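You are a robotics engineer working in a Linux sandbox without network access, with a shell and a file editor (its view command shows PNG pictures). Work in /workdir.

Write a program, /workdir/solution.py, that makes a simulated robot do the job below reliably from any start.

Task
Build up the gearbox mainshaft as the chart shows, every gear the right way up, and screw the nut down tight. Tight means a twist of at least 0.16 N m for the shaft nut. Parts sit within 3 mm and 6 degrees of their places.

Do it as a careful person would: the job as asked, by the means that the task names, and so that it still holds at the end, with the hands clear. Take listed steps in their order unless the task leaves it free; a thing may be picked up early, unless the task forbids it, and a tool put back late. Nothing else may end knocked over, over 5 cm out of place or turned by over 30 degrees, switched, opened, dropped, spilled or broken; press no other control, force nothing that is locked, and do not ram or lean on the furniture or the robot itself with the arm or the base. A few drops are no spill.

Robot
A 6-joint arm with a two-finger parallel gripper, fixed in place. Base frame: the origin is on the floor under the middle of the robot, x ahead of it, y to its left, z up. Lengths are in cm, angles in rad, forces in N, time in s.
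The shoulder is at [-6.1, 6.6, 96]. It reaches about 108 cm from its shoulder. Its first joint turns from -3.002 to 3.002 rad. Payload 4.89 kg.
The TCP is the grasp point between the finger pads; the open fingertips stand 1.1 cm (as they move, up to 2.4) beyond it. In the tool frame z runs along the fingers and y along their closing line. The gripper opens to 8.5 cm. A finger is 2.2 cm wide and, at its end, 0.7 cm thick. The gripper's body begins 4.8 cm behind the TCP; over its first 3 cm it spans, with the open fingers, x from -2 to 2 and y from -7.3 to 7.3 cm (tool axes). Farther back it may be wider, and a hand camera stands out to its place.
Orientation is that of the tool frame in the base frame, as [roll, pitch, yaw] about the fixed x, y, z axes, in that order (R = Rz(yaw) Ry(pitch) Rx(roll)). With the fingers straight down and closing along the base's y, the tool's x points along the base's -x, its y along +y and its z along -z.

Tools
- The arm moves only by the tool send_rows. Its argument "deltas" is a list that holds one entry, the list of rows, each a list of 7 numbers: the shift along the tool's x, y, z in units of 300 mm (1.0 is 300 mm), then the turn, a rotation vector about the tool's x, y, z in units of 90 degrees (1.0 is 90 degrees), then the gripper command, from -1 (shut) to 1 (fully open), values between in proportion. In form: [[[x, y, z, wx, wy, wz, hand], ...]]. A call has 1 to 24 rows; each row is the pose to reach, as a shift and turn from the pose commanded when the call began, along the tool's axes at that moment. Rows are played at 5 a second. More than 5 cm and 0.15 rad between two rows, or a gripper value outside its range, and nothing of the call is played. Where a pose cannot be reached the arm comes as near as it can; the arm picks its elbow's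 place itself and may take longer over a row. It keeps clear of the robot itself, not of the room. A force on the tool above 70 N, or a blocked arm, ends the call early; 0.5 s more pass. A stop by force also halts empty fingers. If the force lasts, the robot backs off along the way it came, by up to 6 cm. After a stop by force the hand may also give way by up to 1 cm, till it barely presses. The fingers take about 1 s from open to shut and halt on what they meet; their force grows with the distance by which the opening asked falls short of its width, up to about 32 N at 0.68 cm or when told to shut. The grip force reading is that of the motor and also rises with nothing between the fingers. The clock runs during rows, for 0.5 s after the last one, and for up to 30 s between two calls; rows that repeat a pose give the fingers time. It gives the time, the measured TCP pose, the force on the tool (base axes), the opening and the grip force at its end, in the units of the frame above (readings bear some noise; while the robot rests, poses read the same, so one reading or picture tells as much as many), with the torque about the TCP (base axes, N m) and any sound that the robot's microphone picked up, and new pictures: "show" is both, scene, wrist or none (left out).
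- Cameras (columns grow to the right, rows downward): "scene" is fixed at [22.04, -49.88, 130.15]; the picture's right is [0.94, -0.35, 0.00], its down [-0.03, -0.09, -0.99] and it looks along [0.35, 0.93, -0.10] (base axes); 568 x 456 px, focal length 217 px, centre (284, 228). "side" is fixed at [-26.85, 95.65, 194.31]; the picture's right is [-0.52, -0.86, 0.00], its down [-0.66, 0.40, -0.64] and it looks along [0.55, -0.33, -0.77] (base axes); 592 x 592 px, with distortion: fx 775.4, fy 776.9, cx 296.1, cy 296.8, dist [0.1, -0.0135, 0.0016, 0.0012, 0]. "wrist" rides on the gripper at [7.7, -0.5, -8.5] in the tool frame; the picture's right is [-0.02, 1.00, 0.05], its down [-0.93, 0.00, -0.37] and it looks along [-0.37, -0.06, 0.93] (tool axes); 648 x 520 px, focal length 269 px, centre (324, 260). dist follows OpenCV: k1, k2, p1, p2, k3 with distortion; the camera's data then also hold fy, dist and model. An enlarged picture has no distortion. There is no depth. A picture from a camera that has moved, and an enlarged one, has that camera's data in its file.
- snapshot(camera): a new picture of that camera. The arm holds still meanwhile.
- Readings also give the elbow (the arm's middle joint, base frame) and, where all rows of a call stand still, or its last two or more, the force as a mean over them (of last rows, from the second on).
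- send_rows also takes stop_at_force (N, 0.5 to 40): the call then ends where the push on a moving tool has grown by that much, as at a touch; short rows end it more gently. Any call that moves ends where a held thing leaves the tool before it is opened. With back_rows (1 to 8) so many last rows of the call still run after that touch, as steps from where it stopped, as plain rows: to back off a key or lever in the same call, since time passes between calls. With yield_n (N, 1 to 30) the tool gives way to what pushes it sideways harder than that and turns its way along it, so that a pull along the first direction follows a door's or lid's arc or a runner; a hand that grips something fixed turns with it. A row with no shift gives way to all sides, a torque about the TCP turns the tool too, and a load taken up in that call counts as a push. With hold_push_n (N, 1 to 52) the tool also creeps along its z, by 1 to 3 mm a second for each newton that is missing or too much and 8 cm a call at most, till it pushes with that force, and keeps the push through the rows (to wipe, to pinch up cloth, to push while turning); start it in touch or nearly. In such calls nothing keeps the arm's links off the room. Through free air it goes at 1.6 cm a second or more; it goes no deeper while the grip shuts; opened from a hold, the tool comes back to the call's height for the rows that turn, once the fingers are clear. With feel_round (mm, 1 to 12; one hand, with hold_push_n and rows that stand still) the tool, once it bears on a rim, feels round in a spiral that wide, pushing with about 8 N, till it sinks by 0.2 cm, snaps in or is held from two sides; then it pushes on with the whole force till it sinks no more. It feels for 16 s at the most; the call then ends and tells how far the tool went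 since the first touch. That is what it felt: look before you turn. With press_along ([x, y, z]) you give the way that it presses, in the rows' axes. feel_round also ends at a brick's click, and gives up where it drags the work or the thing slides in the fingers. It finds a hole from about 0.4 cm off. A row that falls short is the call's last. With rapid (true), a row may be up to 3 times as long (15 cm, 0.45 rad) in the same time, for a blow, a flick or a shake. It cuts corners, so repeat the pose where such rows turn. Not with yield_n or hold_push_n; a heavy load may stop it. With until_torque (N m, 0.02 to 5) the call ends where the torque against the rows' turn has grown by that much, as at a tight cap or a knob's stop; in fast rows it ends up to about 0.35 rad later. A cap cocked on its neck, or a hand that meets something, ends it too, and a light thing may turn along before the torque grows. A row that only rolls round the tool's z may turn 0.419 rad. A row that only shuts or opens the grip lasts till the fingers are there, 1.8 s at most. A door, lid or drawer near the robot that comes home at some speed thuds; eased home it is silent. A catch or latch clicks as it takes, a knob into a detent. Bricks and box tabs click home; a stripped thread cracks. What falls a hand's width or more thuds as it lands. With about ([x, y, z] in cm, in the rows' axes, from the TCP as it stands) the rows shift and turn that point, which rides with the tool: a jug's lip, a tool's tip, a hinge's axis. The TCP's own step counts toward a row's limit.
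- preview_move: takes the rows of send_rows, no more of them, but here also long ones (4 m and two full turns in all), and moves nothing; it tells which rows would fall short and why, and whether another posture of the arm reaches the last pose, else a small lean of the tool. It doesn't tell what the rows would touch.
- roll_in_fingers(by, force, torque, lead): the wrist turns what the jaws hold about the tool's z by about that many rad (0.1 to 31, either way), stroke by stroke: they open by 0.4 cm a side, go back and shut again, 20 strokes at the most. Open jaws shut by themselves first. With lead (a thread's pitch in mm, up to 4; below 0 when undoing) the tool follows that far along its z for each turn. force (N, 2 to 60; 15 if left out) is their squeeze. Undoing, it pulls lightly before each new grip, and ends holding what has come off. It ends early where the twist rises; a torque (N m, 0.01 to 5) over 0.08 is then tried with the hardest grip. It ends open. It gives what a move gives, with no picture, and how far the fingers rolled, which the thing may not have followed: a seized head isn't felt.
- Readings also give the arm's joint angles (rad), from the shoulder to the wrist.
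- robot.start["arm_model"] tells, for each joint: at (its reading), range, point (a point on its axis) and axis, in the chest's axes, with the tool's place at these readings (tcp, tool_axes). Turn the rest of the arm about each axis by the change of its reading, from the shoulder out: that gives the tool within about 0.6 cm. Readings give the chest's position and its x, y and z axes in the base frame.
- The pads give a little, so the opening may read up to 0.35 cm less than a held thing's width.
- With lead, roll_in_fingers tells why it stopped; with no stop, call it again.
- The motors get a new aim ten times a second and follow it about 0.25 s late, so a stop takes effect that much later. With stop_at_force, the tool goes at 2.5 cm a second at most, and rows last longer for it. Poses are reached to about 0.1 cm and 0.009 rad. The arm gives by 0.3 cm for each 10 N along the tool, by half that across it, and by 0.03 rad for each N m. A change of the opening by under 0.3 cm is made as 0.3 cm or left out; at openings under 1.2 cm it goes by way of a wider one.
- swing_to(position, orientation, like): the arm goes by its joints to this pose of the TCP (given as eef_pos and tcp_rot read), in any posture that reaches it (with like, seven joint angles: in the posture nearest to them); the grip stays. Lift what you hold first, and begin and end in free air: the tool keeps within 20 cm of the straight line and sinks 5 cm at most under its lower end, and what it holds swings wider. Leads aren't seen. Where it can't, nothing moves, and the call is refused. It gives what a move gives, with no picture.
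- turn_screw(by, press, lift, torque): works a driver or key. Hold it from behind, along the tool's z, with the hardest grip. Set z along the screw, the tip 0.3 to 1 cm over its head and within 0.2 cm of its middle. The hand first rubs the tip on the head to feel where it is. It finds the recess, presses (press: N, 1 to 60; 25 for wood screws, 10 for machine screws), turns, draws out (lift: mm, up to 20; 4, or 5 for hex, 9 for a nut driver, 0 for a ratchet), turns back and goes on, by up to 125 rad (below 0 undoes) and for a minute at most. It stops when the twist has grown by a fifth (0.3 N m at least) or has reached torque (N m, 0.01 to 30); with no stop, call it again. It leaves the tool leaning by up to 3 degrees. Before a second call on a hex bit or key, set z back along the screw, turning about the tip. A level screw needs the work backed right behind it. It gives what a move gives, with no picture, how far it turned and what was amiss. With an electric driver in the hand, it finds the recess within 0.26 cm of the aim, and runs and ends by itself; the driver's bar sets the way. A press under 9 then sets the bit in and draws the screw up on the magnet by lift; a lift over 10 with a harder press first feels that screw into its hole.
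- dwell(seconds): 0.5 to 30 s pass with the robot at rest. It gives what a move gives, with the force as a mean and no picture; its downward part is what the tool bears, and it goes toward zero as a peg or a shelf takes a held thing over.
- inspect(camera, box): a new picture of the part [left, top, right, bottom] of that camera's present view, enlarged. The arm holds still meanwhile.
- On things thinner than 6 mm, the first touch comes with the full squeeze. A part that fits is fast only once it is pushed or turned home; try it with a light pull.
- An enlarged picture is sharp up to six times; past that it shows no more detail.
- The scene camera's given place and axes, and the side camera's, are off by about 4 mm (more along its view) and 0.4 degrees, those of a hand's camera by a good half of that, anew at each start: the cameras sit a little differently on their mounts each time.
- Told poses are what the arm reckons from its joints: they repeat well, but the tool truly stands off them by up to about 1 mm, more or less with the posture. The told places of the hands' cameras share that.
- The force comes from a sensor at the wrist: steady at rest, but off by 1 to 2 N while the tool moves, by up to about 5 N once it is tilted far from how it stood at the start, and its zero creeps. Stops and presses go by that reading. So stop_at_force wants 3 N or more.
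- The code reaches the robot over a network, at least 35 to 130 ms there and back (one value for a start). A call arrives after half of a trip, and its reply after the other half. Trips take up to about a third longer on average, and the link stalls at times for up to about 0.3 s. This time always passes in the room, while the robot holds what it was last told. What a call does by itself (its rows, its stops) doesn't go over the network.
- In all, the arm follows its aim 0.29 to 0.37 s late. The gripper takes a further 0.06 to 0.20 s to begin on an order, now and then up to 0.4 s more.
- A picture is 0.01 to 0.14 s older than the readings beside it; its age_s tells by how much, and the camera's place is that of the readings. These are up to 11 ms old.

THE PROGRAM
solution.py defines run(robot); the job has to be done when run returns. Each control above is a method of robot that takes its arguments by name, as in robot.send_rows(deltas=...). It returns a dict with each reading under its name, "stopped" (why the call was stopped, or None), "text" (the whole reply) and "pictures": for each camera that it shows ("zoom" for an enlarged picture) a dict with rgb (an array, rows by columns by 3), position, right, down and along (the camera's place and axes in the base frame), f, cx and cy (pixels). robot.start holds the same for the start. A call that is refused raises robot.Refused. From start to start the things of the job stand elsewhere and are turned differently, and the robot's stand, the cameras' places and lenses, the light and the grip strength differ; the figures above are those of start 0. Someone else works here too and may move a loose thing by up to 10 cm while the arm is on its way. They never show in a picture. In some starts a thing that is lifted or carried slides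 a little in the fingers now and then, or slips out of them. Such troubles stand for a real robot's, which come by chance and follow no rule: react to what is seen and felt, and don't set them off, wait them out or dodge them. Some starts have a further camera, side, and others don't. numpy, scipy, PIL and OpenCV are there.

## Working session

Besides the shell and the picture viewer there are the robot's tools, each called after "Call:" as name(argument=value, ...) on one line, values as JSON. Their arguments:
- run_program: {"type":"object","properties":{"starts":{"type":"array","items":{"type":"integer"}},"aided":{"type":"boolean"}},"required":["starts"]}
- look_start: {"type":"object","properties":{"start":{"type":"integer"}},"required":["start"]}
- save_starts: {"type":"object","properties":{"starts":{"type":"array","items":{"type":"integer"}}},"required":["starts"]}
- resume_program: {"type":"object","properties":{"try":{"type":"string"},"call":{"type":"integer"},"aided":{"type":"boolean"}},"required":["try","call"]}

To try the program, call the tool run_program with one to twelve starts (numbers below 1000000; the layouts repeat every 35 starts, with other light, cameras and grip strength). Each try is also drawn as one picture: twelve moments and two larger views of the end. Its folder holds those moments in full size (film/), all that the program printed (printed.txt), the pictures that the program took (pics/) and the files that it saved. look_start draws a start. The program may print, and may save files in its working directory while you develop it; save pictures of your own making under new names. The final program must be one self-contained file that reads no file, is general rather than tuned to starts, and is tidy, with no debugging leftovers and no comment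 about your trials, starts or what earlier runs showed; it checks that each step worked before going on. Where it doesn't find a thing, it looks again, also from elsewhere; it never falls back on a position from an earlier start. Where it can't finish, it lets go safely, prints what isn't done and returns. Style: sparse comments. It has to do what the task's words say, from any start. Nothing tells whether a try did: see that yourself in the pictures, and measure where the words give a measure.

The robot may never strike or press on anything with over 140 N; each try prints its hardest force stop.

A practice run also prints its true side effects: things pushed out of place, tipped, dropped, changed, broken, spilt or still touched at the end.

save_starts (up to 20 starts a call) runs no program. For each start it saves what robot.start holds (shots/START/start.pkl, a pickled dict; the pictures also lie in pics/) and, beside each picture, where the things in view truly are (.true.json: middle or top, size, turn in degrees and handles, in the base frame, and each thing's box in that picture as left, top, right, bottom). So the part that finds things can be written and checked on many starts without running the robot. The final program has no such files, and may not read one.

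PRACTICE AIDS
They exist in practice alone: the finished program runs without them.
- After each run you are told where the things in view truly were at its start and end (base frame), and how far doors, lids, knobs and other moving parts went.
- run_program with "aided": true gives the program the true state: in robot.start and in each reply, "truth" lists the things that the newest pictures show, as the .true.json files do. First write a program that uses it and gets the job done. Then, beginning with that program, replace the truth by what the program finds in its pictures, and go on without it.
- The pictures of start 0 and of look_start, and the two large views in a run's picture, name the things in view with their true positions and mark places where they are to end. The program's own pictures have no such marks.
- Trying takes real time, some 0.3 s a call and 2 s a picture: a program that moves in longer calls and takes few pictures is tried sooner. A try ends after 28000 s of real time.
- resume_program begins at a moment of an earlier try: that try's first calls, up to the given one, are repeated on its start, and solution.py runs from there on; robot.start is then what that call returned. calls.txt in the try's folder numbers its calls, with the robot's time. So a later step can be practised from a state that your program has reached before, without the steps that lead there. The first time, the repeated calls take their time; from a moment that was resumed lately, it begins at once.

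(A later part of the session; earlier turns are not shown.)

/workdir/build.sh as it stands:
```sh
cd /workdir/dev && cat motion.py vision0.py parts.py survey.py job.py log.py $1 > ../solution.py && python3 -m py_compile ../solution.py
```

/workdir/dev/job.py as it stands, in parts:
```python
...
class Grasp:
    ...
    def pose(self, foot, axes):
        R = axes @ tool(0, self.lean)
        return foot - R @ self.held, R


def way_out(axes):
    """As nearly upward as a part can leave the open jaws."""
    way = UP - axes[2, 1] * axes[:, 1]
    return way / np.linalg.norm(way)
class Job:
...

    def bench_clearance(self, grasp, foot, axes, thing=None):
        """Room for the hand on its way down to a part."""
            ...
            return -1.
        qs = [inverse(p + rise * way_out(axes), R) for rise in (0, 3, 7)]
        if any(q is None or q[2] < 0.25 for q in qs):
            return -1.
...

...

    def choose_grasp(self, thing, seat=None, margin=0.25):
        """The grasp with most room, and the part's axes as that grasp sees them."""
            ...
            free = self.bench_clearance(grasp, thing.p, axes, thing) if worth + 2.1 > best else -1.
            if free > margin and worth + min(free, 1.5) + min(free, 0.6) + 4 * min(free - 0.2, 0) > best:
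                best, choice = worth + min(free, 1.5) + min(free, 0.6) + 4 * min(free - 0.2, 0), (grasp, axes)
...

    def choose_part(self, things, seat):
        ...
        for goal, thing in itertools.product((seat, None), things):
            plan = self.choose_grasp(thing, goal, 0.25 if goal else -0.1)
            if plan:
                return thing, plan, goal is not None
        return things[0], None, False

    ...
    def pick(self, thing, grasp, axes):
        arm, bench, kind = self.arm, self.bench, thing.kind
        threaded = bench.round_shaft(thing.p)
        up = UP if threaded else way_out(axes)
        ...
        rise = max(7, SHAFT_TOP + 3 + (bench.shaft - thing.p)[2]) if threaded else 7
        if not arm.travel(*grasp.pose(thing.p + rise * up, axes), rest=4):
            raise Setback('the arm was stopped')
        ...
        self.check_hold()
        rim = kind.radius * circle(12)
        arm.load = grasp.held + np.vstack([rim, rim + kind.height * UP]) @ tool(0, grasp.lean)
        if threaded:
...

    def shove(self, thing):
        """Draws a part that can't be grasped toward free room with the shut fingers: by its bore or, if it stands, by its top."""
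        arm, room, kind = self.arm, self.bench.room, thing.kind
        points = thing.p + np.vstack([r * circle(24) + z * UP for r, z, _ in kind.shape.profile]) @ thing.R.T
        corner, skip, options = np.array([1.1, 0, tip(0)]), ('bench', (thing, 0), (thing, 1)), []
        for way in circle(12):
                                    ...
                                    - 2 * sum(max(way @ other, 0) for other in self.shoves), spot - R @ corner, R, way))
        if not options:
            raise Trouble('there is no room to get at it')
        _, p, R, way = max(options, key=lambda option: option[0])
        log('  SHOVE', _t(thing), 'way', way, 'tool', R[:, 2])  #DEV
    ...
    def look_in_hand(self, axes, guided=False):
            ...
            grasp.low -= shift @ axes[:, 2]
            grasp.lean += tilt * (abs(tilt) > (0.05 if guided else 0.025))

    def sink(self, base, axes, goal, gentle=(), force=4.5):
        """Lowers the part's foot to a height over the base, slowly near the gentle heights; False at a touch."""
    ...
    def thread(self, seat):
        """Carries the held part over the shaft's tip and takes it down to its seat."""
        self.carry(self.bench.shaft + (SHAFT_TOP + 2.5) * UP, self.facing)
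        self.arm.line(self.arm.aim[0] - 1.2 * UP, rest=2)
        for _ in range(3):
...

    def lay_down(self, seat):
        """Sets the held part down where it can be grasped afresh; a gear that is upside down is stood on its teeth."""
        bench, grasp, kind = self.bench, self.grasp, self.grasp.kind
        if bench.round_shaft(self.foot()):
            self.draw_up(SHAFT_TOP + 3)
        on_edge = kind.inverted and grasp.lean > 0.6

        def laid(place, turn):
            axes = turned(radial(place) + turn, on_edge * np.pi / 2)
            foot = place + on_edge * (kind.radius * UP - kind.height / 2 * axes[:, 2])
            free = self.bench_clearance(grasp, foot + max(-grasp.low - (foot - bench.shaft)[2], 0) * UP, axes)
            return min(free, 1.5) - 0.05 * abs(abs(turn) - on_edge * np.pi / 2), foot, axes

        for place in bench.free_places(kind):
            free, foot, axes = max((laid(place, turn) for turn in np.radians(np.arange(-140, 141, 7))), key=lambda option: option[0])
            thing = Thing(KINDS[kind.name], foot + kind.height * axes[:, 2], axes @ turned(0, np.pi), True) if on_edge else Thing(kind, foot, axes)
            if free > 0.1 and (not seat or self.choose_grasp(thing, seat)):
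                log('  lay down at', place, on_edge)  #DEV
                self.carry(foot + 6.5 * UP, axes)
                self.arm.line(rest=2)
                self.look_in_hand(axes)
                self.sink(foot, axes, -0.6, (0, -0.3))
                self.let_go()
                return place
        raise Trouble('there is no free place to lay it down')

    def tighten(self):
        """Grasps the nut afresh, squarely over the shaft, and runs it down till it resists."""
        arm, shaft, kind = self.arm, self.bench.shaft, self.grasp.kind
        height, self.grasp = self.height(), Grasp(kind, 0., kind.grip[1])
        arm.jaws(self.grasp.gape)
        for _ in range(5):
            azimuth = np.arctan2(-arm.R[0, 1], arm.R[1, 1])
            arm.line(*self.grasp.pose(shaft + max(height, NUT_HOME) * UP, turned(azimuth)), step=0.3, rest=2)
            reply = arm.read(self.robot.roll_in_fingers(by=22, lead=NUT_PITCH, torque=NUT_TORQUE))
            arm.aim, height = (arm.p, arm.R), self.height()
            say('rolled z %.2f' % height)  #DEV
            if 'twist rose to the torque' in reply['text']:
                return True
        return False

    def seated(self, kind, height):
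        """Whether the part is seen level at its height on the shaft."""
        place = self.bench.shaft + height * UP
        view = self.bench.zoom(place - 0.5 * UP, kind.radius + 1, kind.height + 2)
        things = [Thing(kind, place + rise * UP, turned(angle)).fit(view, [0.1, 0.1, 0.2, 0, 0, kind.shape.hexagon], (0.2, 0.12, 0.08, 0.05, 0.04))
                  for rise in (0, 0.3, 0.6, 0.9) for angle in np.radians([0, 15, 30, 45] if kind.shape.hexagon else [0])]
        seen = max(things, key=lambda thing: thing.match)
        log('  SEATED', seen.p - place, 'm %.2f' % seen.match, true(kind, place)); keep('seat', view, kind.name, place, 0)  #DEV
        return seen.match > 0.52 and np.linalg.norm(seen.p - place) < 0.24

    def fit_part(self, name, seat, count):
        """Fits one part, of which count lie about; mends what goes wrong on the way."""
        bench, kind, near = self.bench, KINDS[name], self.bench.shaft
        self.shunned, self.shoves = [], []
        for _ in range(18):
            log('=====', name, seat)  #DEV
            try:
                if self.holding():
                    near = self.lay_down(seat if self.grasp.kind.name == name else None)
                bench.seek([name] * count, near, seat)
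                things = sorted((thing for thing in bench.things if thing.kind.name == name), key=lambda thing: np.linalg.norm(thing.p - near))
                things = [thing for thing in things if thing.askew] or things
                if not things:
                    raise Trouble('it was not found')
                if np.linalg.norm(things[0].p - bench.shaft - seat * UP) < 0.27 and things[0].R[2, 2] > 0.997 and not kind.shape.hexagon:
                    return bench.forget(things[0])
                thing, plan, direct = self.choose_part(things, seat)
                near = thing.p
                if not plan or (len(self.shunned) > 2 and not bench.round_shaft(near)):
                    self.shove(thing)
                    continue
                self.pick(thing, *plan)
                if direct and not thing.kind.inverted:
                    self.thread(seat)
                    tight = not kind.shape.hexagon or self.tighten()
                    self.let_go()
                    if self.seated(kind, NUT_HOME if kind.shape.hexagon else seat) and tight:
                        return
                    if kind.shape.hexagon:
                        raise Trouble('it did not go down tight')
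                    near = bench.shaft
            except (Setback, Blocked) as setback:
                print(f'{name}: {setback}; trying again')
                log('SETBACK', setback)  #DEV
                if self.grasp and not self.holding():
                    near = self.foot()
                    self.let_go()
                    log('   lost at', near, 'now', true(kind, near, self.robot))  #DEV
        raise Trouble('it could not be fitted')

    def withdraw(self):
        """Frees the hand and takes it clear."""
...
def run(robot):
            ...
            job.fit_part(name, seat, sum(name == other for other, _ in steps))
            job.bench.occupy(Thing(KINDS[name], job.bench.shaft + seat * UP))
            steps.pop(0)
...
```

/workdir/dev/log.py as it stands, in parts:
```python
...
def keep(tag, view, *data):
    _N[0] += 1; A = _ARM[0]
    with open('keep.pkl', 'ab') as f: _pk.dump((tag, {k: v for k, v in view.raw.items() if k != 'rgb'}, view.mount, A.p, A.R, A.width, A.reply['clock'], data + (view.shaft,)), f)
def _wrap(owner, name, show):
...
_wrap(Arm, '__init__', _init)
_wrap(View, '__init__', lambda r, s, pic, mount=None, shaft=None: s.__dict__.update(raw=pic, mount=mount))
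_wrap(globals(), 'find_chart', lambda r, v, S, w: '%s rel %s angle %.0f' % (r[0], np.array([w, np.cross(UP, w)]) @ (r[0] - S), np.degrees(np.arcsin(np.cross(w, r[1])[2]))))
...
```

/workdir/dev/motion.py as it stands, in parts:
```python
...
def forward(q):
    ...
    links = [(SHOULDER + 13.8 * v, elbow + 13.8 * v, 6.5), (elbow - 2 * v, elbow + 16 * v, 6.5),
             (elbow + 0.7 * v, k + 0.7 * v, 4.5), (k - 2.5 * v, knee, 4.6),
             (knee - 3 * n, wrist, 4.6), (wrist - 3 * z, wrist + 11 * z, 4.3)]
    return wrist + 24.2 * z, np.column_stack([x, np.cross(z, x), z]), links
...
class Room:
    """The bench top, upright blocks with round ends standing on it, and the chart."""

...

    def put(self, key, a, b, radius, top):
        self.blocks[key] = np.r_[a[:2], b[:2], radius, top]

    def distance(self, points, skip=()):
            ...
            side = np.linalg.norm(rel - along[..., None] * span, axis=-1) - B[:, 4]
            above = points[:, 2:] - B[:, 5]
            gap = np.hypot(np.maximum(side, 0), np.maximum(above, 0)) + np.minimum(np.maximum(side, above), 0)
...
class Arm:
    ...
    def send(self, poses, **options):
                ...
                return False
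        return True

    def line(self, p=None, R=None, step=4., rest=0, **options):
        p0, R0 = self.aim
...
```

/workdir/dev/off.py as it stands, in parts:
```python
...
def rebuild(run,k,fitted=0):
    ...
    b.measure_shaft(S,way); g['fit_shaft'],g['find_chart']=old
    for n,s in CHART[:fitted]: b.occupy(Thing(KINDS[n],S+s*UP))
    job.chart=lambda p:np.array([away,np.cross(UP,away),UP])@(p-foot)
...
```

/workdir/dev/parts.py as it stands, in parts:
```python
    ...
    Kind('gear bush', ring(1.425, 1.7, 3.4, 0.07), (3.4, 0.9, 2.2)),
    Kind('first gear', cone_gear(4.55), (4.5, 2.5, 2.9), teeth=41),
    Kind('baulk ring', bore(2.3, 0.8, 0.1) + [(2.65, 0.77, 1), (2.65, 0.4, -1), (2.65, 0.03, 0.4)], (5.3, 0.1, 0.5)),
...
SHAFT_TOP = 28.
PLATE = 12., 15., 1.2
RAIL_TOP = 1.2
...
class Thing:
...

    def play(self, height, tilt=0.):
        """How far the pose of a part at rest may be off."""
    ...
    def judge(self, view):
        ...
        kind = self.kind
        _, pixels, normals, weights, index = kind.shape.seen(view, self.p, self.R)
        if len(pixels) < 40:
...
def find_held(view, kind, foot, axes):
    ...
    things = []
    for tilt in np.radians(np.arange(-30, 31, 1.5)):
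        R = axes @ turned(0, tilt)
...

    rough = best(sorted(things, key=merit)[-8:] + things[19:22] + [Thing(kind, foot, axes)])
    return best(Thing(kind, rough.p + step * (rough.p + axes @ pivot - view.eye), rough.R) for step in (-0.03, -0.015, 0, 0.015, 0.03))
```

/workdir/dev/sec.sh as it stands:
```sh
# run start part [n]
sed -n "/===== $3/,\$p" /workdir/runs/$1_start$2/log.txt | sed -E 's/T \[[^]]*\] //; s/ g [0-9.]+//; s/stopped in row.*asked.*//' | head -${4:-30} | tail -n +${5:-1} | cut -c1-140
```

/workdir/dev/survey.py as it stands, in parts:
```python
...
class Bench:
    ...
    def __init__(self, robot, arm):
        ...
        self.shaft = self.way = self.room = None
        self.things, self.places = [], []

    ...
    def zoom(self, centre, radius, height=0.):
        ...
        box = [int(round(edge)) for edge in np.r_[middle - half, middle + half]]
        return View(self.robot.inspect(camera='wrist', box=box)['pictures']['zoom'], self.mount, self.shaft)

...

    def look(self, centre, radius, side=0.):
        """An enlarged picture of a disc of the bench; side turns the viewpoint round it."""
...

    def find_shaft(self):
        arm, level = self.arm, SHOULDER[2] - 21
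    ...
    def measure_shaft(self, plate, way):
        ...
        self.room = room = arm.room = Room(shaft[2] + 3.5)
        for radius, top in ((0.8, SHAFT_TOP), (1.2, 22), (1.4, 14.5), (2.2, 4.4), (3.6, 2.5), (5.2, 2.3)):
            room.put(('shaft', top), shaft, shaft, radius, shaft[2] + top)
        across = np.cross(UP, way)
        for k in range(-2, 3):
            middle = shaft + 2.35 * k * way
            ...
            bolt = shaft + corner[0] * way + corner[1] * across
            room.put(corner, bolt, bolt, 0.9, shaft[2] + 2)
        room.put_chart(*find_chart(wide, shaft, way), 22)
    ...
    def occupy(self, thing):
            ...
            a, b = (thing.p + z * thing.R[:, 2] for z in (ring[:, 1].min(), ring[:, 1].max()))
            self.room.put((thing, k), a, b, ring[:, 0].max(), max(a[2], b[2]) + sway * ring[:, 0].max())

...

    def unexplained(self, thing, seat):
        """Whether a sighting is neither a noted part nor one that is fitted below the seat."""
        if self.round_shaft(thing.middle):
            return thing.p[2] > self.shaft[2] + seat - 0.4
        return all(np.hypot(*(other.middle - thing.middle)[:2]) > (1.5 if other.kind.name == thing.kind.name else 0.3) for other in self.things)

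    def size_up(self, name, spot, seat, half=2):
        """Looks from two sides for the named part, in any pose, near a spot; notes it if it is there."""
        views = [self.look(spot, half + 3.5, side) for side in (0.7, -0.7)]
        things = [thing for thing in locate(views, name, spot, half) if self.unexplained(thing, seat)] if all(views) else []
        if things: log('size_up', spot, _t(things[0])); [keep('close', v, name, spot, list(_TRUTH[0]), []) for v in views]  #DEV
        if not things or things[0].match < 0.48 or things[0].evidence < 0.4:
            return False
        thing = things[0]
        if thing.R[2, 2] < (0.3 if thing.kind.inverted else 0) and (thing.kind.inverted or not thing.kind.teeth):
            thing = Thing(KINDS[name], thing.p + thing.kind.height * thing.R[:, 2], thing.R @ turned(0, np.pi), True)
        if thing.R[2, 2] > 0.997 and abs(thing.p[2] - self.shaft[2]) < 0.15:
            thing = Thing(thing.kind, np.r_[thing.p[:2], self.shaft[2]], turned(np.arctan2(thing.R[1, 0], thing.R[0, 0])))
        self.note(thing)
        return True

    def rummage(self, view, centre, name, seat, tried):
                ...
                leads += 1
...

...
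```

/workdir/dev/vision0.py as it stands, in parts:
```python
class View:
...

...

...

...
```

View /tmp/m.png

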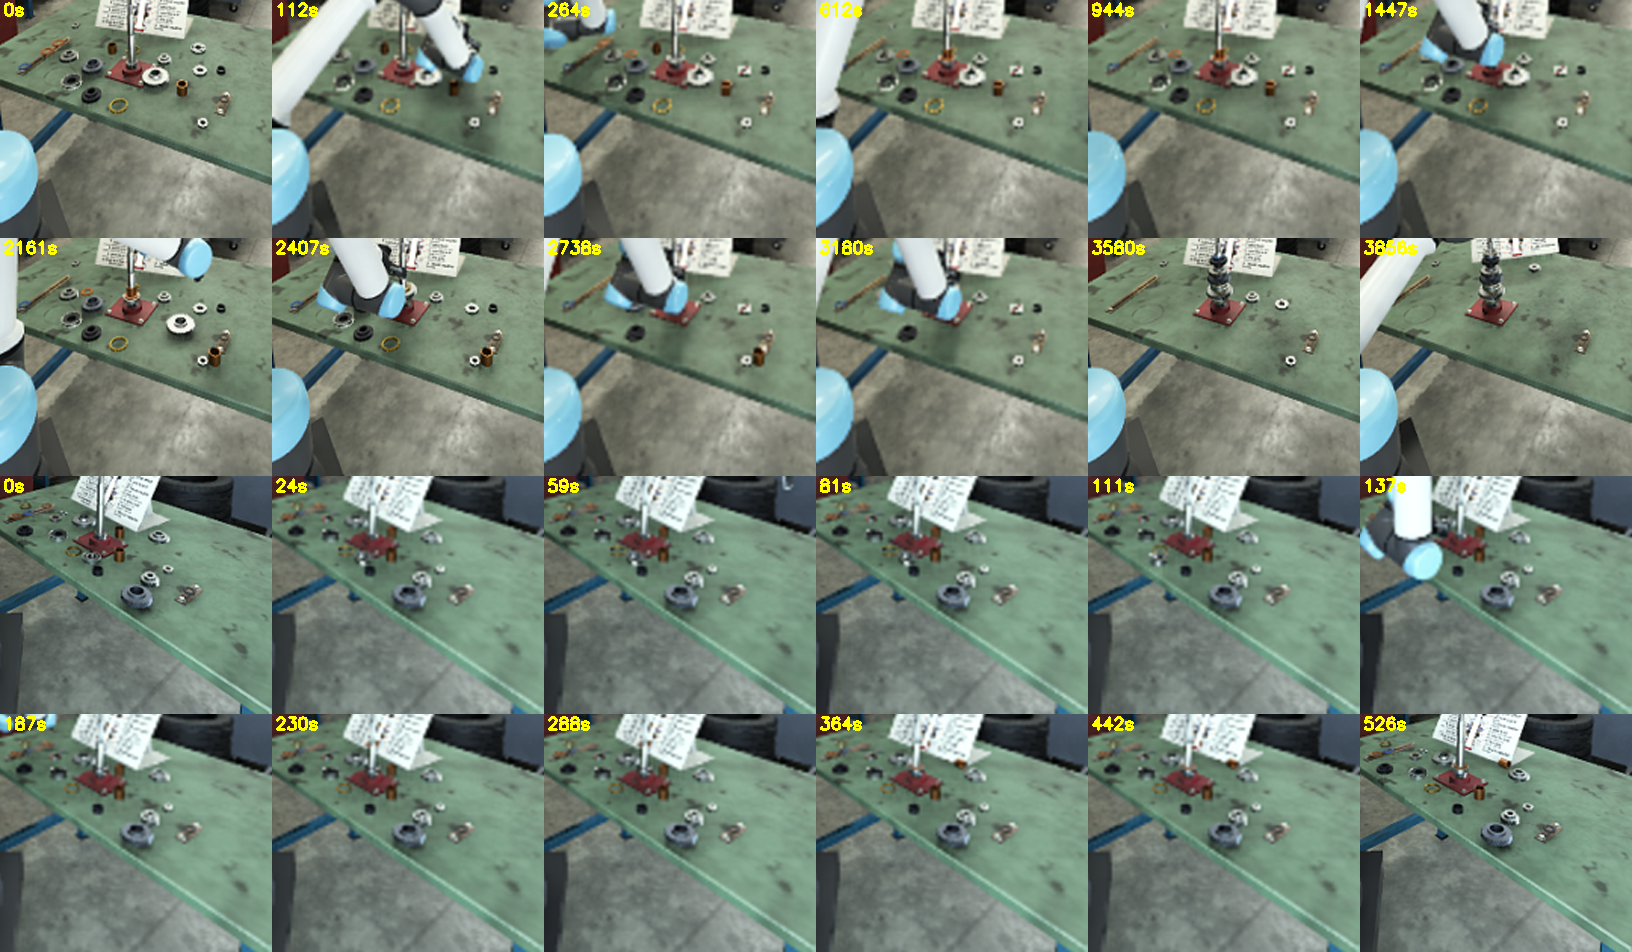

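```bash
cd /workdir && f() { sed -E 's/T \[[^]]*\] //; s/ g [0-9.]+//; s/stopped in row.*asked.*//; s/size_up \[[^]]*\]/size_up/' | cut -c1-115; }; grep -B8 "lost at.*tilt 90" runs/017_start16/log.txt | grep -v "=====\|note\|SETB" | f; grep -A200 "lost at.*tilt 90" runs/017_start16/log.txt | grep -v "size_up\|=====" | sed -n 2,13p | f; echo; sh dev/sec.sh 017 25 'blue shim' 70 | grep -A22 "note blue" | grep -v "=====\|note\|SETB"| head -19 | f; echo; sh dev/sec.sh 017 23 'thrust' 40 | grep -A3 "note thr"| grep -v "=====\|SETB" | f; echo;  sh dev/sec.sh 017 25 'large' 24 | grep -A3 "note lar"| grep -v "=====\|SETB" | f
```

```text
1908.9 size_up first gear^ [ 60.42 -23.69  79.37] tilt 90 m 0.65 e 0.90
1908.9   grasp lean 44 low 2.50 turn 91 free 3.98 world 46 roll 5 direct
1918.1   look [-0.02 -0.06 -0.02] m 0.60 true [-0.03  0.07  0.05] tilt 90
1922.1    down [ 0.01 -0.04 -0.04] | F [ 0.   1.4 -0.3] w 5.72 hardest press of base, trunk or arm so far: 54 N sto
1924.1    shut | F [0.8 1.8 0.2] w 4.84 hardest press of base, trunk or arm so far: 54 N stops so far: 1
1924.1    LOST | F [0.8 1.8 0.2] w 4.84 hardest press of base, trunk or arm so far: 54 N stops so far: 1
1927.8    lost at [ 58.28 -26.43  79.38] now true [ 1.02  1.33 -1.68] tilt 90
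2076.2 note first gear [ 58.27 -26.34  79.42] tilt 90 m 0.00 e 0.00
2076.2   grasp lean 44 low 2.50 turn 92 free 4.04 world 49 roll -19 direct
2084.3   look [ 0.03 -0.08 -0.02] m 0.61 true [-0.04 -0.01  0.01] tilt 90
2088.3    down [ 0.02 -0.02 -0.03] | F [ 0.9  1.7 -0.4] w 5.68 hardest press of base, trunk or arm so far: 54 N sto
2090.2    shut | F [ 1.1  2.6 -0.4] w 4.48 hardest press of base, trunk or arm so far: 54 N stops so far: 1
2091.8    lifted | F [ 0.8  1.8 -7.3] w 4.44 hardest press of base, trunk or arm so far: 54 N stops so far: 1
2098.6   in hand [0.18 0.01 0.13] tilt 13.9 m 0.25 true [ 0.66 -0.85  0.15] tilt 43 SLID
2100.5    STOP z 28.98 off [-0.    0.02] | F [ 1.6  2.2 -5.6] w 4.44 hardest press of base, trunk or arm so far: 54
2101.5   in hand [ 0.67  0.01 -0.16] tilt -8.1 m 0.27 true [ 0.68 -0.75  0.11] tilt 42 SLID
2103.7    STOP z 28.97 off [-0.01  0.03] | F [ 1.3  1.2 -5.6] w 4.44 hardest press of base, trunk or arm so far: 54
2104.7   in hand [ 0.62  0.   -0.18] tilt -8.2 m 0.29 true [ 0.66 -0.8   0.04] tilt 42 SLID
2106.8    STOP z 28.97 off [ 0.03 -0.  ] | F [ 1.3  1.7 -5. ] w 4.44 hardest press of base, trunk or arm so far: 54

1549.0 size_up blue shim [63.1  73.28 74.72] tilt 5 m 0.62 e 0.83
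1558.5 size_up small bearing [68.74 74.72 74.71] tilt 1 m 0.60 e 1.31
1558.5   grasp lean 15 low 0.03 turn 94 free 0.22 world 12 roll -4 staging
1567.2   look [-0.09  0.    0.02] m 0.68 true [-0.09 -0.07 -0.04] tilt 0
1571.1    down [-0.02  0.02  0.05] | F [-0.7 -1.1 -0.5] w 5.04
1573.1    shut | F [-1.6 -1.7  3.8] w 2.84
1573.1    LOST | F [-1.6 -1.7  3.8] w 2.84
1577.4    lost at [63.09 73.32 75.06] now true [-0.19 -0.12 -0.36] tilt 0
1587.4 size_up blue shim [63.78 73.96 74.8 ] tilt 1 m 0.43 e 0.24
1587.4   SHOVE blue shim [63.81 74.01 74.72] tilt 0 m 0.80 e 1.37 way [-0.5  -0.87  0.  ] tool [ 0.52  0.5  -0.7 ]
1601.2      hooked [0.03 0.04 0.01] | F [-0.1  1.7 -1.4] w 0.0
1604.6      shoved [-2.49 -4.34  0.  ] | F [ 0.   1.9 -1. ] w 0.0
1616.7 size_up blue shim [61.97 70.3  74.68] tilt 5 m 0.64 e 0.87
1616.7   grasp lean 0 low 0.03 turn 51 free 1.80 world 5 roll 0 staging
1620.5   look [ 0.02 -0.07 -0.05] m 0.68 true [-0.18  0.06  0.08] tilt 0
1624.5    down [0.03 0.01 0.08] | F [0.3 0.5 3.2] w 5.04
1626.2    shut | F [-0.2 -0.3  5.9] w 3.8
1627.8    lifted | F [ 0.4  0.1 -0.6] w 3.8
1627.8   grasp lean 35 low -0.45 turn 21 free 0.38 world 35 roll 0 direct

 244.1 note thrust washer [39.63 53.73 87.51] tilt 18 m 0.66 e 0.64
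 244.1   grasp lean 44 low -0.50 turn 26 free 0.99 world 62 roll -0 direct
 254.4   look [ 0.09  0.08 -0.01] m 0.41 true [-0.06 -0.09 -0.1 ] tilt 14
--
 282.8 note thrust washer [39.65 53.7  87.43] tilt 17 m 0.70 e 0.75
 282.8   grasp lean 44 low -0.50 turn 50 free 0.95 world 61 roll 5 direct
 292.9   look [ 0.18 -0.    0.03] m 0.58 true [-0.17  0.01 -0.05] tilt 14
 297.0    down [0.01 0.02 0.03] | F [-0.5 -1.6  1.2] w 6.03

 143.7 note large bearing [66.52 40.93 79.09] tilt 6 m 0.64 e 1.04
 143.7   grasp lean 46 low 0.15 turn 72 free 0.72 world 52 roll 3 direct
 161.6   look [-0.16  0.28  0.01] m 0.36 true [ 0.   -0.34  0.  ] tilt 0
--
 168.8 note large bearing [66.65 40.83 79.12] tilt 3 m 0.64 e 1.06
 168.8   grasp lean 44 low -0.50 turn 28 free 0.75 world 44 roll 0 direct
 176.5   look [ 0.01 -0.04  0.06] m 0.93 true [-0.19 -0.03 -0.07] tilt 0
```

```bash
cd /workdir && for s in 14 16 21 22 23 24 25 3; do grep -m1 -B3 "hardest press" runs/017_start$s/log.txt | sed -E 's/T \[[^]]*\] //; s/ g [0-9.]+//' | cut -c1-260; done; grep -h "TRAVEL STOPPED.*stopped in" runs/017*/log.txt | grep -v "left the tool" | cut -c1-330
```

```text
2455.5 note synchro hub [47.14 48.89 74.41] tilt 11 m 0.87 e 2.66
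2455.5   grasp lean 0 low 0.80 turn 54 free 0.19 world 11 roll -7 staging
2465.9   look [-0.03  0.01  0.04] m 0.87 true [-0.02 -0.05 -0.03] tilt 169
2470.0    down [ 0.01  0.   -0.06] | F [-0.4 -0.2  0.7] w 7.65 the forearm leant on something, up to 41 N hardest press of base, trunk or arm so far: 32 N
 752.3 note first gear [ 74.56 -50.17  79.65] tilt 75 m 0.63 e 0.89
 752.3   SHOVE first gear [ 74.56 -50.17  79.65] tilt 75 m 0.63 e 0.89 way [-0.87 -0.5   0.  ] tool [-0.46 -0.55 -0.7 ]
 766.3      hooked [-0.05  0.    0.01] | F [-0.2  1.5 -0.3] w 0.0
 769.7      shoved [-3.7  -1.78  0.16] | F [-0.1  1.6 -0.7] w 0.0 the forearm leant on something, up to 55 N hardest press of base, trunk or arm so far: 54 N
```

```bash
cd /workdir && cat > /tmp/t.py <<'E'
exec(open('/workdir/dev/off.py').read())
def show(j,p,R,w):
    q=inverse(p,R); _,_,links=forward(q); room=j.bench.room; print('q',q)
    for a,b,r in links:
        P=np.linspace(a,b,40); d=room.distance(P)-r; c=room.chart; room.chart=None; d2=room.distance(P,('bench',))-r; room.chart=c
        print('  r',r,'all %.1f'%d.min(),'blocks %.1f at s=%.2f'%(d2.min(),d2.argmin()/39),P[d.argmin()]-j.bench.shaft)
    H=j.arm.shape(w); d=room.distance(p+H@R.T,('bench',)); k=np.flatnonzero(H[:,2]<-7); k=k[d[k].argmin()]; print('  hand',d[k],H[k])
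j=rebuild('017',16,3); z=np.array([-.46,-.55,-.7]); R=tool(np.arctan2(z[1],z[0]),.8)
show(j,np.array([72.2,-51.2,82.4])-R@[1.1,0,tip(0)],R,0)
j=rebuild('017',14,5)
e=[e for e in stored('017_start14','close') if abs(e['clock']-2455.5)<.2]; print(len(e))
if len(e)==2:
    vs=[EV(x) for x in e]; t=locate(vs,'synchro hub',e[0]['data'][1],2)[0]; print(_t(t)); 
    for spin in range(-175,176,7):
        axes=t.R@turned(np.radians(spin)); turn=np.degrees(abs(wrap(np.arctan2(-axes[0, 1], axes[1, 1]) - radial(t.p))))
        if abs(turn-54)<3.5: print(turn,np.degrees(axes[2,1])); show(j,*Grasp(t.kind,0,.8).pose(t.p,axes),7.6)
E
python3 /tmp/t.py
```

```text
q [-0.6   1.11  0.77  1.79  2.37  1.71]
  r 6.5 all 11.2 blocks 32.1 at s=1.00 [-45.64  56.24  21.15]
  r 6.5 all 30.0 blocks 92.5 at s=0.00 [-23.14  21.69  40.01]
  r 4.5 all 2.4 blocks 2.4 at s=0.85 [ 4.41  6.1  29.74]
  r 4.6 all 1.9 blocks 1.9 at s=0.00 [ 7.33  0.22 27.87]
  r 4.6 all 15.0 blocks 15.0 at s=0.00 [13.85 15.02 28.16]
  r 4.3 all 11.1 blocks 14.0 at s=1.00 [19.46  1.66 19.22]
  hand 7.345759346334425 [ 1.4  6.5 -8. ]
2
synchro hub [47.14 48.89 74.41] tilt 11 m 0.87 e 2.66
54.13618508708239 -7.341262476475061
q [0.74 0.68 1.68 2.33 1.76 1.02]
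  r 6.5 all 12.2 blocks 39.1 at s=1.00 [-54.65 -31.41  22.22]
  r 6.5 all 45.2 blocks 92.5 at s=0.00 [-24.21 -25.02  55.21]
  r 4.5 all 2.0 blocks 2.0 at s=1.00 [-5.73 -4.49 27.27]
  r 4.6 all 1.9 blocks 1.9 at s=0.18 [-5.5  -4.75 27.27]
  r 4.6 all 7.8 blocks 7.8 at s=0.79 [-8.88  9.83 27.01]
  r 4.3 all 5.9 blocks 5.9 at s=1.00 [-5.8   9.85 16.12]
  hand 3.764967040960985 [-5.4 -1.8 -7.9]
51.87582154056526 -5.935809344317678
q [ 0.74  0.68  1.68  2.33  1.76 -0.81]
  r 6.5 all 12.2 blocks 39.1 at s=1.00 [-54.65 -31.41  22.22]
  r 6.5 all 45.2 blocks 92.5 at s=0.00 [-24.21 -25.02  55.21]
  r 4.5 all 2.0 blocks 2.0 at s=1.00 [-5.73 -4.49 27.27]
  r 4.6 all 1.9 blocks 1.9 at s=0.18 [-5.5  -4.75 27.27]
  r 4.6 all 7.8 blocks 7.8 at s=0.79 [-8.88  9.83 27.01]
  r 4.3 all 5.9 blocks 5.9 at s=1.00 [-5.8   9.85 16.12]
  hand 2.5186852635260966 [ 8.51 -1.57 -7.84]
```

```bash
cd /workdir && cat > /tmp/t.py <<'E'
exec(open('/workdir/dev/off.py').read())
def rel(j,q):
    q=np.array(q); p,R,L=forward(q); k=L[2][1]-.7*heading(q[0]+np.pi/2); f=(L[2][1]-L[2][0])/39.2; v=heading(q[0]+np.pi/2); n=np.cross(f,v)
    B=np.array([f,v,n])
    print('tcp',p,'tip',B@(j.bench.shaft+28*UP-k),'z24',B@(j.bench.shaft+24*UP-k),'z20',B@(j.bench.shaft+20*UP-k),'links',[round(float((j.bench.room.distance(np.linspace(a,b,60))-r).min()),1) for a,b,r in L])
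j=rebuild('017',14,3); rel(j,[0.831, 0.927, 1.159, 1.096, 2.543, -0.77]); rel(j,[0.74,0.68,1.68,2.33,1.76,1.02])
rel(rebuild('017',16,3),[-0.6,1.11,0.77,1.79,2.37,1.71])
print(j.robot.start['arm_model'])
E
python3 /tmp/t.py; grep -A3 "^2470.0" runs/017_start14/log.txt | cut -c1-200
```

```text
tcp [52.79 41.49 86.35] tip [-5.72 -5.44 -3.71] z24 [-3.75 -5.44 -7.19] z20 [ -1.78  -5.44 -10.68] links [12.2, 37.7, 2.0, 2.0, 12.0, 6.6]
tcp [47.01 49.43 77.17] tip [4.67 0.15 5.5 ] z24 [7.51 0.15 2.69] z20 [10.35  0.15 -0.13] links [12.2, 45.3, 1.9, 1.8, 7.9, 5.9]
tcp [ 72.98 -50.6   85.26] tip [-5.66 -6.85 -1.93] z24 [-4.44 -6.85 -5.74] z20 [-3.22 -6.85 -9.55] links [11.2, 30.0, 2.5, 2.0, 15.1, 11.2]
{'at': [0.62308, -0.14521, 0.0, 1.43309, 1.28858, 1.57149, 0.62291], 'range': [[-2.96706, 2.96706], [-1.65806, 1.95477], [0.0, 0.0], [0.03491, 2.86234], [-1.15192, 4.76475], [-2.96706, 2.96706], [-3.05433, 3.05433]], 'point': [[6.0, 0.0, 0.0], [-2.05, 11.21, 0.0], [-2.05, 11.21, 0.0], [0.6, -3.02, 42.05], [31.17, 18.95, 52.99], [23.76, 29.26, 52.99], [31.88, 35.09, 43.0]], 'axis': [[0.0, 0.0, 1.0], [-0.5836, 0.8121, 0.0], [0.0, 0.0, 0.0], [-0.5836, 0.8121, 0.0], [0.5836, -0.8121, 0.0], [-0.8121, -0.5836, -0.0005], [0.0008, -0.0002, -1.0]], 'slides': [False, False, False, False, False, False, False], 'tcp': [31.9, 35.09, 28.79], 'tool_axes': [[-1.0, -0.0003, -0.0008], [-0.0003, 1.0, -0.0002], [0.0008, -0.0002, -1.0]]}
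2470.0    down [ 0.01  0.   -0.06] | F [-0.4 -0.2  0.7] T [0.11, -0.08, 0.02] w 7.65 g 0.0 the forearm leant on something, up to 41 N hardest press of base, trunk or arm so far: 32 N
2471.8    shut | F [-0.7 -0.3  0.9] T [0.18, -0.06, 0.04] w 6.4 g 34.3 hardest press of base, trunk or arm so far: 32 N
2473.3    lifted | F [ 0.2 -0.5 -3.3] T [0.08, -0.03, 0.0] w 6.4 g 34.4 the forearm leant on something, up to 38 N hardest press of base, trunk or arm so far: 32 N
2473.3 ===== synchro hub 9.3
```

```bash
cd /workdir && python3 - <<'E'
def sub(f,*pairs):
    s=open('dev/'+f).read()
    for a,b in zip(pairs[::2],pairs[1::2]):
        assert s.count(a)==1,(f,a,s.count(a))
        s=s.replace(a,b)
    open('dev/'+f,'w').write(s)
open('dev/sub.py','w').write('''def sub(f,*pairs):
    s=open('/workdir/dev/'+f).read()
    for a,b in zip(pairs[::2],pairs[1::2]):
        if isinstance(a,tuple):
            i=s.index(a[0]); j=s.index(a[1],i) if a[1] else len(s); s=s[:i]+b+s[j:]; continue
        assert s.count(a)==1,(f,a,s.count(a))
        s=s.replace(a,b)
    open('/workdir/dev/'+f,'w').write(s)
''')
exec(open('dev/sub.py').read())
sub('motion.py',
'''(elbow + 0.7 * v, k + 0.7 * v, 4.5), (k - 2.5 * v, knee, 4.6),
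             (knee - 3 * n, wrist, 4.6),''','''(elbow, k, 6.8), (k, knee, 5.5), (knee - 2 * n, wrist, 5.5),''',
'''    def put(self, key, a, b, radius, top):
        self.blocks[key] = np.r_[a[:2], b[:2], radius, top]''','''    def put(self, key, a, b, radius, top, bottom=0.):
        self.blocks[key] = np.r_[a[:2], b[:2], radius, top, bottom]''',
"above = points[:, 2:] - B[:, 5]","above = np.maximum(points[:, 2:] - B[:, 5], B[:, 6] - points[:, 2:])",
"upright blocks with round ends standing on it,","upright blocks with round ends,")
sub('vision0.py',
'''off its told pose, and the shaft may hide things."""

    def __init__(self, picture, mount=np.zeros(6), shaft=None):
        self.shaft = shaft''','''off its told pose, screens are solids that may hide things."""

    def __init__(self, picture, mount=np.zeros(6), screens=()):
        self.screens = screens''',
'''        if view.shaft is not None and self is not SHAFT:
            keep &= ~SHAFT.hides(p + points @ R.T - view.shaft, view.eye - view.shaft)
''','''        sight = (view.eye - p) / np.linalg.norm(view.eye - p)
        for shape, foot in view.screens:
            if np.linalg.norm(foot - p - max((foot - p) @ sight, 0) * sight) < shape.reach + self.reach:
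                keep &= ~shape.hides(p + points @ R.T - foot, view.eye - foot)
''',
'''        self.hexagon = hexagon
''','''        self.hexagon = hexagon
        self.reach = np.hypot(*self.profile[:, :2].T).max()
''',
"((36, 0.8, 24, 0.7), (2, 0.2, 4, 0.35))","((36, 0.8, 36, 0.7), (2, 0.2, 4, 0.35))",
"np.linspace(-turn, turn, 17))),","np.linspace(-turn, turn, 25))),")
sub('parts.py',"(4.5, 2.5, 2.9)","(4.5, 2.55, 2.9)","PLATE = 12., 15., 1.2","PLATE = 12., 15., 0.85",
'''    def play(self, height''','''    def points(self):
        return self.p + np.vstack([r * circle(24) + z * UP for r, z, _ in self.kind.shape.profile]) @ self.R.T

    def reverse(self):
        """Takes the other face for the foot."""
        self.kind, self.p, self.R = KINDS[self.kind.name], self.p + self.kind.height * self.R[:, 2], self.R @ turned(0, np.pi)

    def play(self, height''',
"_, pixels, normals, weights, index = kind","_, pixels, normals, weights, _ = kind",
"np.arange(-30, 31, 1.5)","np.arange(-54, 55, 1.5)","things[19:22]","things[35:38]")
sub('survey.py',
"self.things, self.places = [], []","self.things, self.places, self.screens, self.doubts = [], [], [], []",
"['zoom'], self.mount, self.shaft)","['zoom'], self.mount, self.screens)",
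('    def look(self, centre','    def find_shaft'),'''    def look(self, centre, radius, side=0., other=None):
        """An enlarged picture of a disc of the bench; side turns the viewpoint round it, and it keeps apart from the other view's."""
        arm = self.arm
        if side or not self.sees(arm.p, arm.R, centre, radius):
            poses = []
            for turn, slant, lean, distance in itertools.product(np.arange(-2, 2.1, 0.4), (0.2, 0.35, 0.5, 0.62, 0.75, 0.9), (-0.1, 0.1), (26, 40, 45)):
                azimuth = radial(centre) + turn
                R, sight = tool(azimuth, slant + lean), tool(azimuth, slant)[:, 2]
                if not other or sight @ (centre - other.eye) < 0.96 * np.linalg.norm(centre - other.eye):
                    poses.append((abs(turn - side) + abs(slant - 0.3) + 10 * max(slant - 0.62, 0) + abs(distance - 41) / 30 + lean,
                                  centre - distance * sight - R @ arm.eye, R))
            if not any(self.sees(p, R, centre, radius, 1.3) and self.visit(p, R) for _, p, R in sorted(poses, key=lambda pose: pose[0])):
                return None
        return self.zoom(centre, radius, 2.5)

    def visit(self, p, R, margin=2.5):
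        """Takes the open hand to a viewpoint, if it can get there."""
        q = inverse(p, R)
        if q is None or q[2] < 0.3 or self.arm.clearance(q, 8.5) < margin:
            return False
        self.arm.opening = 8.5
        return self.arm.travel(p, R, rest=2)

    def hover(self, eye, azimuth, lean=0.05):
        any(self.visit(eye - R @ self.arm.eye, R, 0) for R in (tool(azimuth, lean + more) for more in np.arange(0, 0.75, 0.08)))
        return self.snapshot()

''',
"(3.6, 2.5), (5.2, 2.3)):","(3.7, 2.5)):",
'''        across = np.cross(UP, way)
        for k in range(-2, 3):''','''        room.put('set screw', shaft, shaft - 4.8 * way, 0.5, shaft[2] + 2.3)
        across = np.cross(UP, way)
        for k in range(-2, 3):''',
"0.9, shaft[2] + 2)","0.9, shaft[2] + 1.7)",
'''22)
        return True
''','''22)
        self.screens.append((SHAFT, shaft))
        return True

    def check_chart(self):
        """The chart stands loose, so a part that falls may have pushed it."""
        azimuth = radial(self.shaft)
        views = [self.hover(self.shaft - 15 * heading(azimuth + side) + 43 * UP, azimuth + 0.3, 0.65) for side in (-1.2, 0, 1.2)]
        self.room.put_chart(*find_chart(views, self.shaft, self.way), 22)
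''',
"max(a[2], b[2]) + sway * ring[:, 0].max())","max(a[2], b[2]) + sway * ring[:, 0].max(), min(a[2], b[2]) - sway * ring[:, 0].max())\n\n    def add_to_stack(self, kind, seat):\n        self.occupy(Thing(kind, self.shaft + seat * UP))\n        self.screens.append((kind.shape, self.shaft + seat * UP))",
('    def unexplained','    def rummage'),'''    def unexplained(self, thing, seat):
        """Whether a sighting is neither a noted part, nor one that is fitted below the seat, nor one that has twice led nowhere."""
        if self.round_shaft(thing.middle):
            return thing.p[2] > self.shaft[2] + seat - 0.4
        return (all(np.hypot(*(other.middle - thing.middle)[:2]) > (1.5 if other.kind.name == thing.kind.name else 0.3) for other in self.things)
                and sum(np.linalg.norm(thing.middle - spot) < 0.4 for spot in self.doubts) < 2)

    def can_rest(self, thing):
        """Whether a pose is neither sunk into fixed things nor in mid air."""
        points = thing.points()
        lowest = points[:, 2].min() - self.shaft[2]
        return self.round_shaft(thing.middle) or (lowest > -0.4 and self.room.distance(points, ('bench', *self.keys())).min() > -0.8
                                                  and min(lowest, self.room.distance(points, ('bench',)).min()) < 1.5)

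    def size_up(self, name, spot, seat, half=2):
        """Looks from two sides for the named part, in any pose, near a spot; notes it if it is there."""
        first = self.look(spot, half + 3.5, 0.7)
        views = [first, first and self.look(spot, half + 3.5, -0.7, first)]
        things = [thing for thing in locate(views, name, spot, half) if self.unexplained(thing, seat) and self.can_rest(thing)] if all(views) else []
        if things: log('size_up', spot, _t(things[0])); [keep('close', v, name, spot, list(_TRUTH[0]), []) for v in views]  #DEV
        if not things or things[0].match < 0.48 or things[0].evidence < 0.4:
            return False
        thing = things[0]
        if thing.R[2, 2] < (0.3 if thing.kind.inverted else 0) and (thing.kind.inverted or not thing.kind.teeth):
            thing.reverse()
        if thing.kind.radius * np.hypot(*thing.R[:2, 2]) < 0.28 and abs(thing.p[2] - self.shaft[2]) < 0.15:
            thing = Thing(thing.kind, np.r_[thing.p[:2], self.shaft[2]], turned(np.arctan2(thing.R[1, 0], thing.R[0, 0])))
        self.note(thing)
        return True

''',
"if leads < 3 and thing.evidence > 0 and self.unexplained(thing, seat) and all(np.linalg.norm(spot - other) > 1.5 for other in tried):",
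"""if (leads < 3 and thing.evidence > 0 and self.unexplained(thing, seat) and all(np.linalg.norm(spot - other) > 1.5 for other in tried)
                    and self.room.distance(thing.middle[None], ('bench', *self.keys()))[0] > -0.8):""",
('    def search_shaft','            known = list'),'''    def seated(self, kind, height):
        """Whether the part is seen level at its height on the shaft, from either of two sides."""
        place, looks = self.shaft + height * UP, 0
        for turn in (0, 0.6, -0.6, 1.2, -1.2):
            R = tool(radial(place) + turn, 0.7)
            if looks < 2 and self.visit(place + kind.grip[2] * UP - 10 * R[:, 2], R, 0.5):
                looks += 1
                view = self.zoom(place - 0.5 * UP, kind.radius + 1, kind.height + 2)
                things = [Thing(kind, place + rise * UP, turned(angle)).fit(view, [0.1, 0.1, 0.2, 0, 0, kind.shape.hexagon], (0.2, 0.12, 0.08, 0.05, 0.04))
                          for rise in (0, 0.3, 0.6, 0.9) for angle in np.radians([0, 15, 30, 45] if kind.shape.hexagon else [0])]
                seen = max(things, key=lambda thing: thing.match)
                log('  SEATED', seen.p - place, 'm %.2f' % seen.match, true(kind, place)); keep('seat', view, kind.name, place, 0)  #DEV
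                if seen.match > 0.6 and np.linalg.norm(seen.p - place) < 0.24:
                    return True
        return False

    def search_shaft(self, name, seat):
        """A part that came loose over the shaft may hang on a step or sit cocked."""
        heights = [step for step in (27, 21.5, 14.2, seat + 3.4) if step > seat + 2] + [seat]
        any(self.size_up(name, self.shaft + height * UP, seat, 3) for height in heights if height < SHAFT_TOP)

    def seek(self, names, near, seat=SHAFT_TOP):
        """Searches outward from a place, and again from other sides, till the named parts are all noted."""
        centres = sorted(self.squares((-14, 0, 14, 28), (-46, -23, 0, 23, 46)), key=lambda centre: np.linalg.norm(centre - near))
        tried = []
        for k, (side, centre) in enumerate(itertools.product((0.7, -0.7), [np.r_[near[:2], self.shaft[2]]] + centres)):
            for name in self.missing(names) if k == (0 if self.round_shaft(near) and near[2] < self.shaft[2] + SHAFT_TOP else 1) else ():
                self.search_shaft(name, seat)
            if not self.missing(names):
                break
''')
sub('log.py',"data + (view.shaft,)","data + (len(view.screens),)","mount=None, shaft=None","mount=None, screens=None")
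E
grep -n "SHAFT_TOP + 2.5\|arm.load" dev/job.py
```

```text
156:        arm.load = grasp.held + np.vstack([rim, rim + kind.height * UP]) @ tool(0, grasp.lean)
201:        arm.load, self.grasp = np.zeros((0, 3)), None
311:        self.carry(self.bench.shaft + (SHAFT_TOP + 2.5) * UP, self.facing)
```

```bash
cd /workdir && python3 - <<'E'
exec(open('dev/sub.py').read())
sub('job.py',
'''        return foot - R @ self.held, R
''','''        return foot - R @ self.held, R

    def load(self):
        rim = self.kind.radius * circle(12)
        return self.held + np.vstack([rim, rim + self.kind.height * UP]) @ tool(0, self.lean)
''',
'''        qs = [inverse(p + rise * way_out(axes), R) for rise in (0, 3, 7)]
''','''        up, lift = self.way_up(foot, axes)
        qs = [inverse(p + rise * up, R) for rise in np.linspace(0, lift, int(lift / 3) + 1)]
''',
'''    def bench_clearance(self''','''    def way_up(self, foot, axes):
        """The way to lift a part, and how far."""
        if self.bench.round_shaft(foot):
            return UP, max(7, SHAFT_TOP + 3 + (self.bench.shaft - foot)[2])
        return way_out(axes), 7

    def bench_clearance(self''',
'''            plan = self.choose_grasp(thing, goal, 0.25 if goal else -0.1)
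            if plan:
''','''            plan = self.choose_grasp(thing, goal)
            if not plan and abs(thing.R[2, 2]) < 0.3 and not thing.kind.teeth:
                thing.reverse()
                plan = self.choose_grasp(thing, goal)
            if plan:
''',
"def choose_grasp(self, thing, seat=None, margin=0.25):","def choose_grasp(self, thing, seat):",
('            if free > margin and worth','                _o ='),'''            worth += min(free, 1.5) + min(free, 0.6) + 4 * min(free - 0.2, 0)
            if free > (0.25 if seat else -0.1) and worth > best:
                best, choice = worth, (grasp, axes)
''',
('        threaded = bench.round_shaft(thing.p)','        if not arm.travel(*grasp.pose(thing.p + rise'),'''        up, rise = self.way_up(thing.p, axes)
        arm.opening = grasp.gape
        self.shunned.append(grasp.pose(thing.p, axes)[1])
''',
('        rim = kind.radius * circle(12)\n        arm.load',"    def shove("),'''        arm.load = grasp.load()
        if bench.round_shaft(thing.p):
            self.draw_up(SHAFT_TOP + 3)
        else:
            arm.line(arm.aim[0] + 6.5 * up, step=2., rest=3 * thing.askew)
        say('lifted')  #DEV
        self.check_hold()
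        self.shunned.clear()
        if thing.askew:
            self.look_in_hand(axes)

''',
'''        points = thing.p + np.vstack([r * circle(24) + z * UP for r, z, _ in kind.shape.profile]) @ thing.R.T
''','''        points = thing.points()
''',
'''        if not options:
            raise Trouble('there is no room to get at it')
''','''        self.bench.doubts.append(thing.middle)
        if not options:
            self.bench.forget(thing)
            raise Setback('there is no room to get at it')
''',
'''(0.05 if guided else 0.025))
''','''(0.05 if guided else 0.025))
            arm.load = grasp.load()
''',
'''down to its seat."""
        self.carry(''','''down to its seat."""
        self.check_room(seat)
        self.carry(''',
('    def lay_down(','    def tighten('),'''    def lay_down(self, seat):
        """Sets the held part down where it can be grasped afresh; a gear that is upside down is rocked up onto its teeth."""
        arm, bench, grasp, kind = self.arm, self.bench, self.grasp, self.grasp.kind
        if bench.round_shaft(self.foot()):
            self.draw_up(SHAFT_TOP + 3)
        on_edge = kind.inverted and grasp.lean > 0.6
        tilts = np.arange(0.72, 1.63, 0.05) if on_edge else np.zeros(1)
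        heights = (np.c_[np.sin(tilts), -np.cos(tilts)] @ kind.shape.profile[:, :2].T).max(1)
        runs = 0.05 * (np.cumsum(heights) - heights.sum()) - on_edge * kind.height / 2

        def laid(place, turn):
            azimuth = radial(place) + turn
            path = [(place + run * heading(azimuth) + height * UP, turned(azimuth, tilt)) for run, height, tilt in zip(runs, heights, tilts)]
            free = min(self.bench_clearance(grasp, foot + max(-grasp.low - (foot - bench.shaft)[2], 0) * UP, axes) for foot, axes in path[::9])
            return min(free, 1.5) - 0.05 * abs(abs(turn) - on_edge * np.pi / 2), path

        for place in bench.free_places(kind):
            free, path = max((laid(place, turn) for turn in np.radians(np.arange(-140, 141, 7))), key=lambda option: option[0])
            thing = Thing(kind, *path[-1], on_edge)
            if on_edge:
                thing.reverse()
            if free > 0.1 and (not seat or self.choose_grasp(thing, seat)):
                break
        else:
            raise Trouble('there is no free place to lay it down')
        log('  lay down at', place, on_edge)  #DEV
        foot, axes = path[0]
        self.carry(foot + 6.5 * UP, axes)
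        arm.line(rest=2)
        self.look_in_hand(axes)
        self.sink(foot, axes, -0.6, (0, -0.3))
        if on_edge:
            offset = arm.aim[0] - grasp.pose(foot, axes)[0]
            arm.send([grasp.pose(foot + offset, axes) for foot, axes in path + path[-1:]], stop_at_force=20)
            say('rocked %s' % offset)  #DEV
        self.let_go()
        return place

''',
('    def seated(','    def withdraw('),'''    def fit_part(self, name, seat, count):
        """Fits one part, of which count lie about; mends what goes wrong on the way."""
        bench, kind, near, fell = self.bench, KINDS[name], self.bench.shaft, False
        self.shunned, self.shoves, bench.doubts = [], [], []
        for _ in range(20):
            log('=====', name, seat)  #DEV
            try:
                if self.holding():
                    near = self.lay_down(seat)
                    bench.size_up(name, near, seat)
                elif self.grasp:
                    near, fell = self.foot(), len(self.arm.load) > 0
                    self.let_go()
                    log('   lost at', near, 'now', true(kind, near, self.robot))  #DEV
                    if fell and not kind.shape.hexagon and bench.seated(kind, seat):
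                        return
                    if fell:
                        bench.check_chart()
                bench.seek([name] * count, near, seat)
                things = sorted((thing for thing in bench.things if thing.kind.name == name), key=lambda thing: np.linalg.norm(thing.p - near))
                things = [thing for thing in things if thing.askew] or things
                if not things:
                    raise Trouble('it was not found')
                thing, plan, direct = self.choose_part(things, seat)
                near = thing.p
                if not plan or len(self.shunned) > 2:
                    self.shove(thing)
                    continue
                self.pick(thing, *plan)
                if direct and not thing.kind.inverted:
                    self.thread(seat)
                    tight = not kind.shape.hexagon or self.tighten()
                    self.let_go()
                    if bench.seated(kind, NUT_HOME if kind.shape.hexagon else seat) and tight:
                        return
                    if kind.shape.hexagon:
                        raise Trouble('it did not go down tight')
                    near = bench.shaft
            except (Setback, Blocked) as setback:
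                print(f'{name}: {setback}; trying again')
                log('SETBACK', setback)  #DEV
        raise Trouble('it could not be fitted')

''',
"bench, kind, near, fell = self.bench, KINDS[name], self.bench.shaft, False","bench, kind, near = self.bench, KINDS[name], self.bench.shaft",
"job.bench.occupy(Thing(KINDS[name], job.bench.shaft + seat * UP))","job.bench.add_to_stack(KINDS[name], seat)")
sub('off.py',"b.occupy(Thing(KINDS[n],S+s*UP))","b.add_to_stack(KINDS[n],s)")
E
```

```text
(no output)
```

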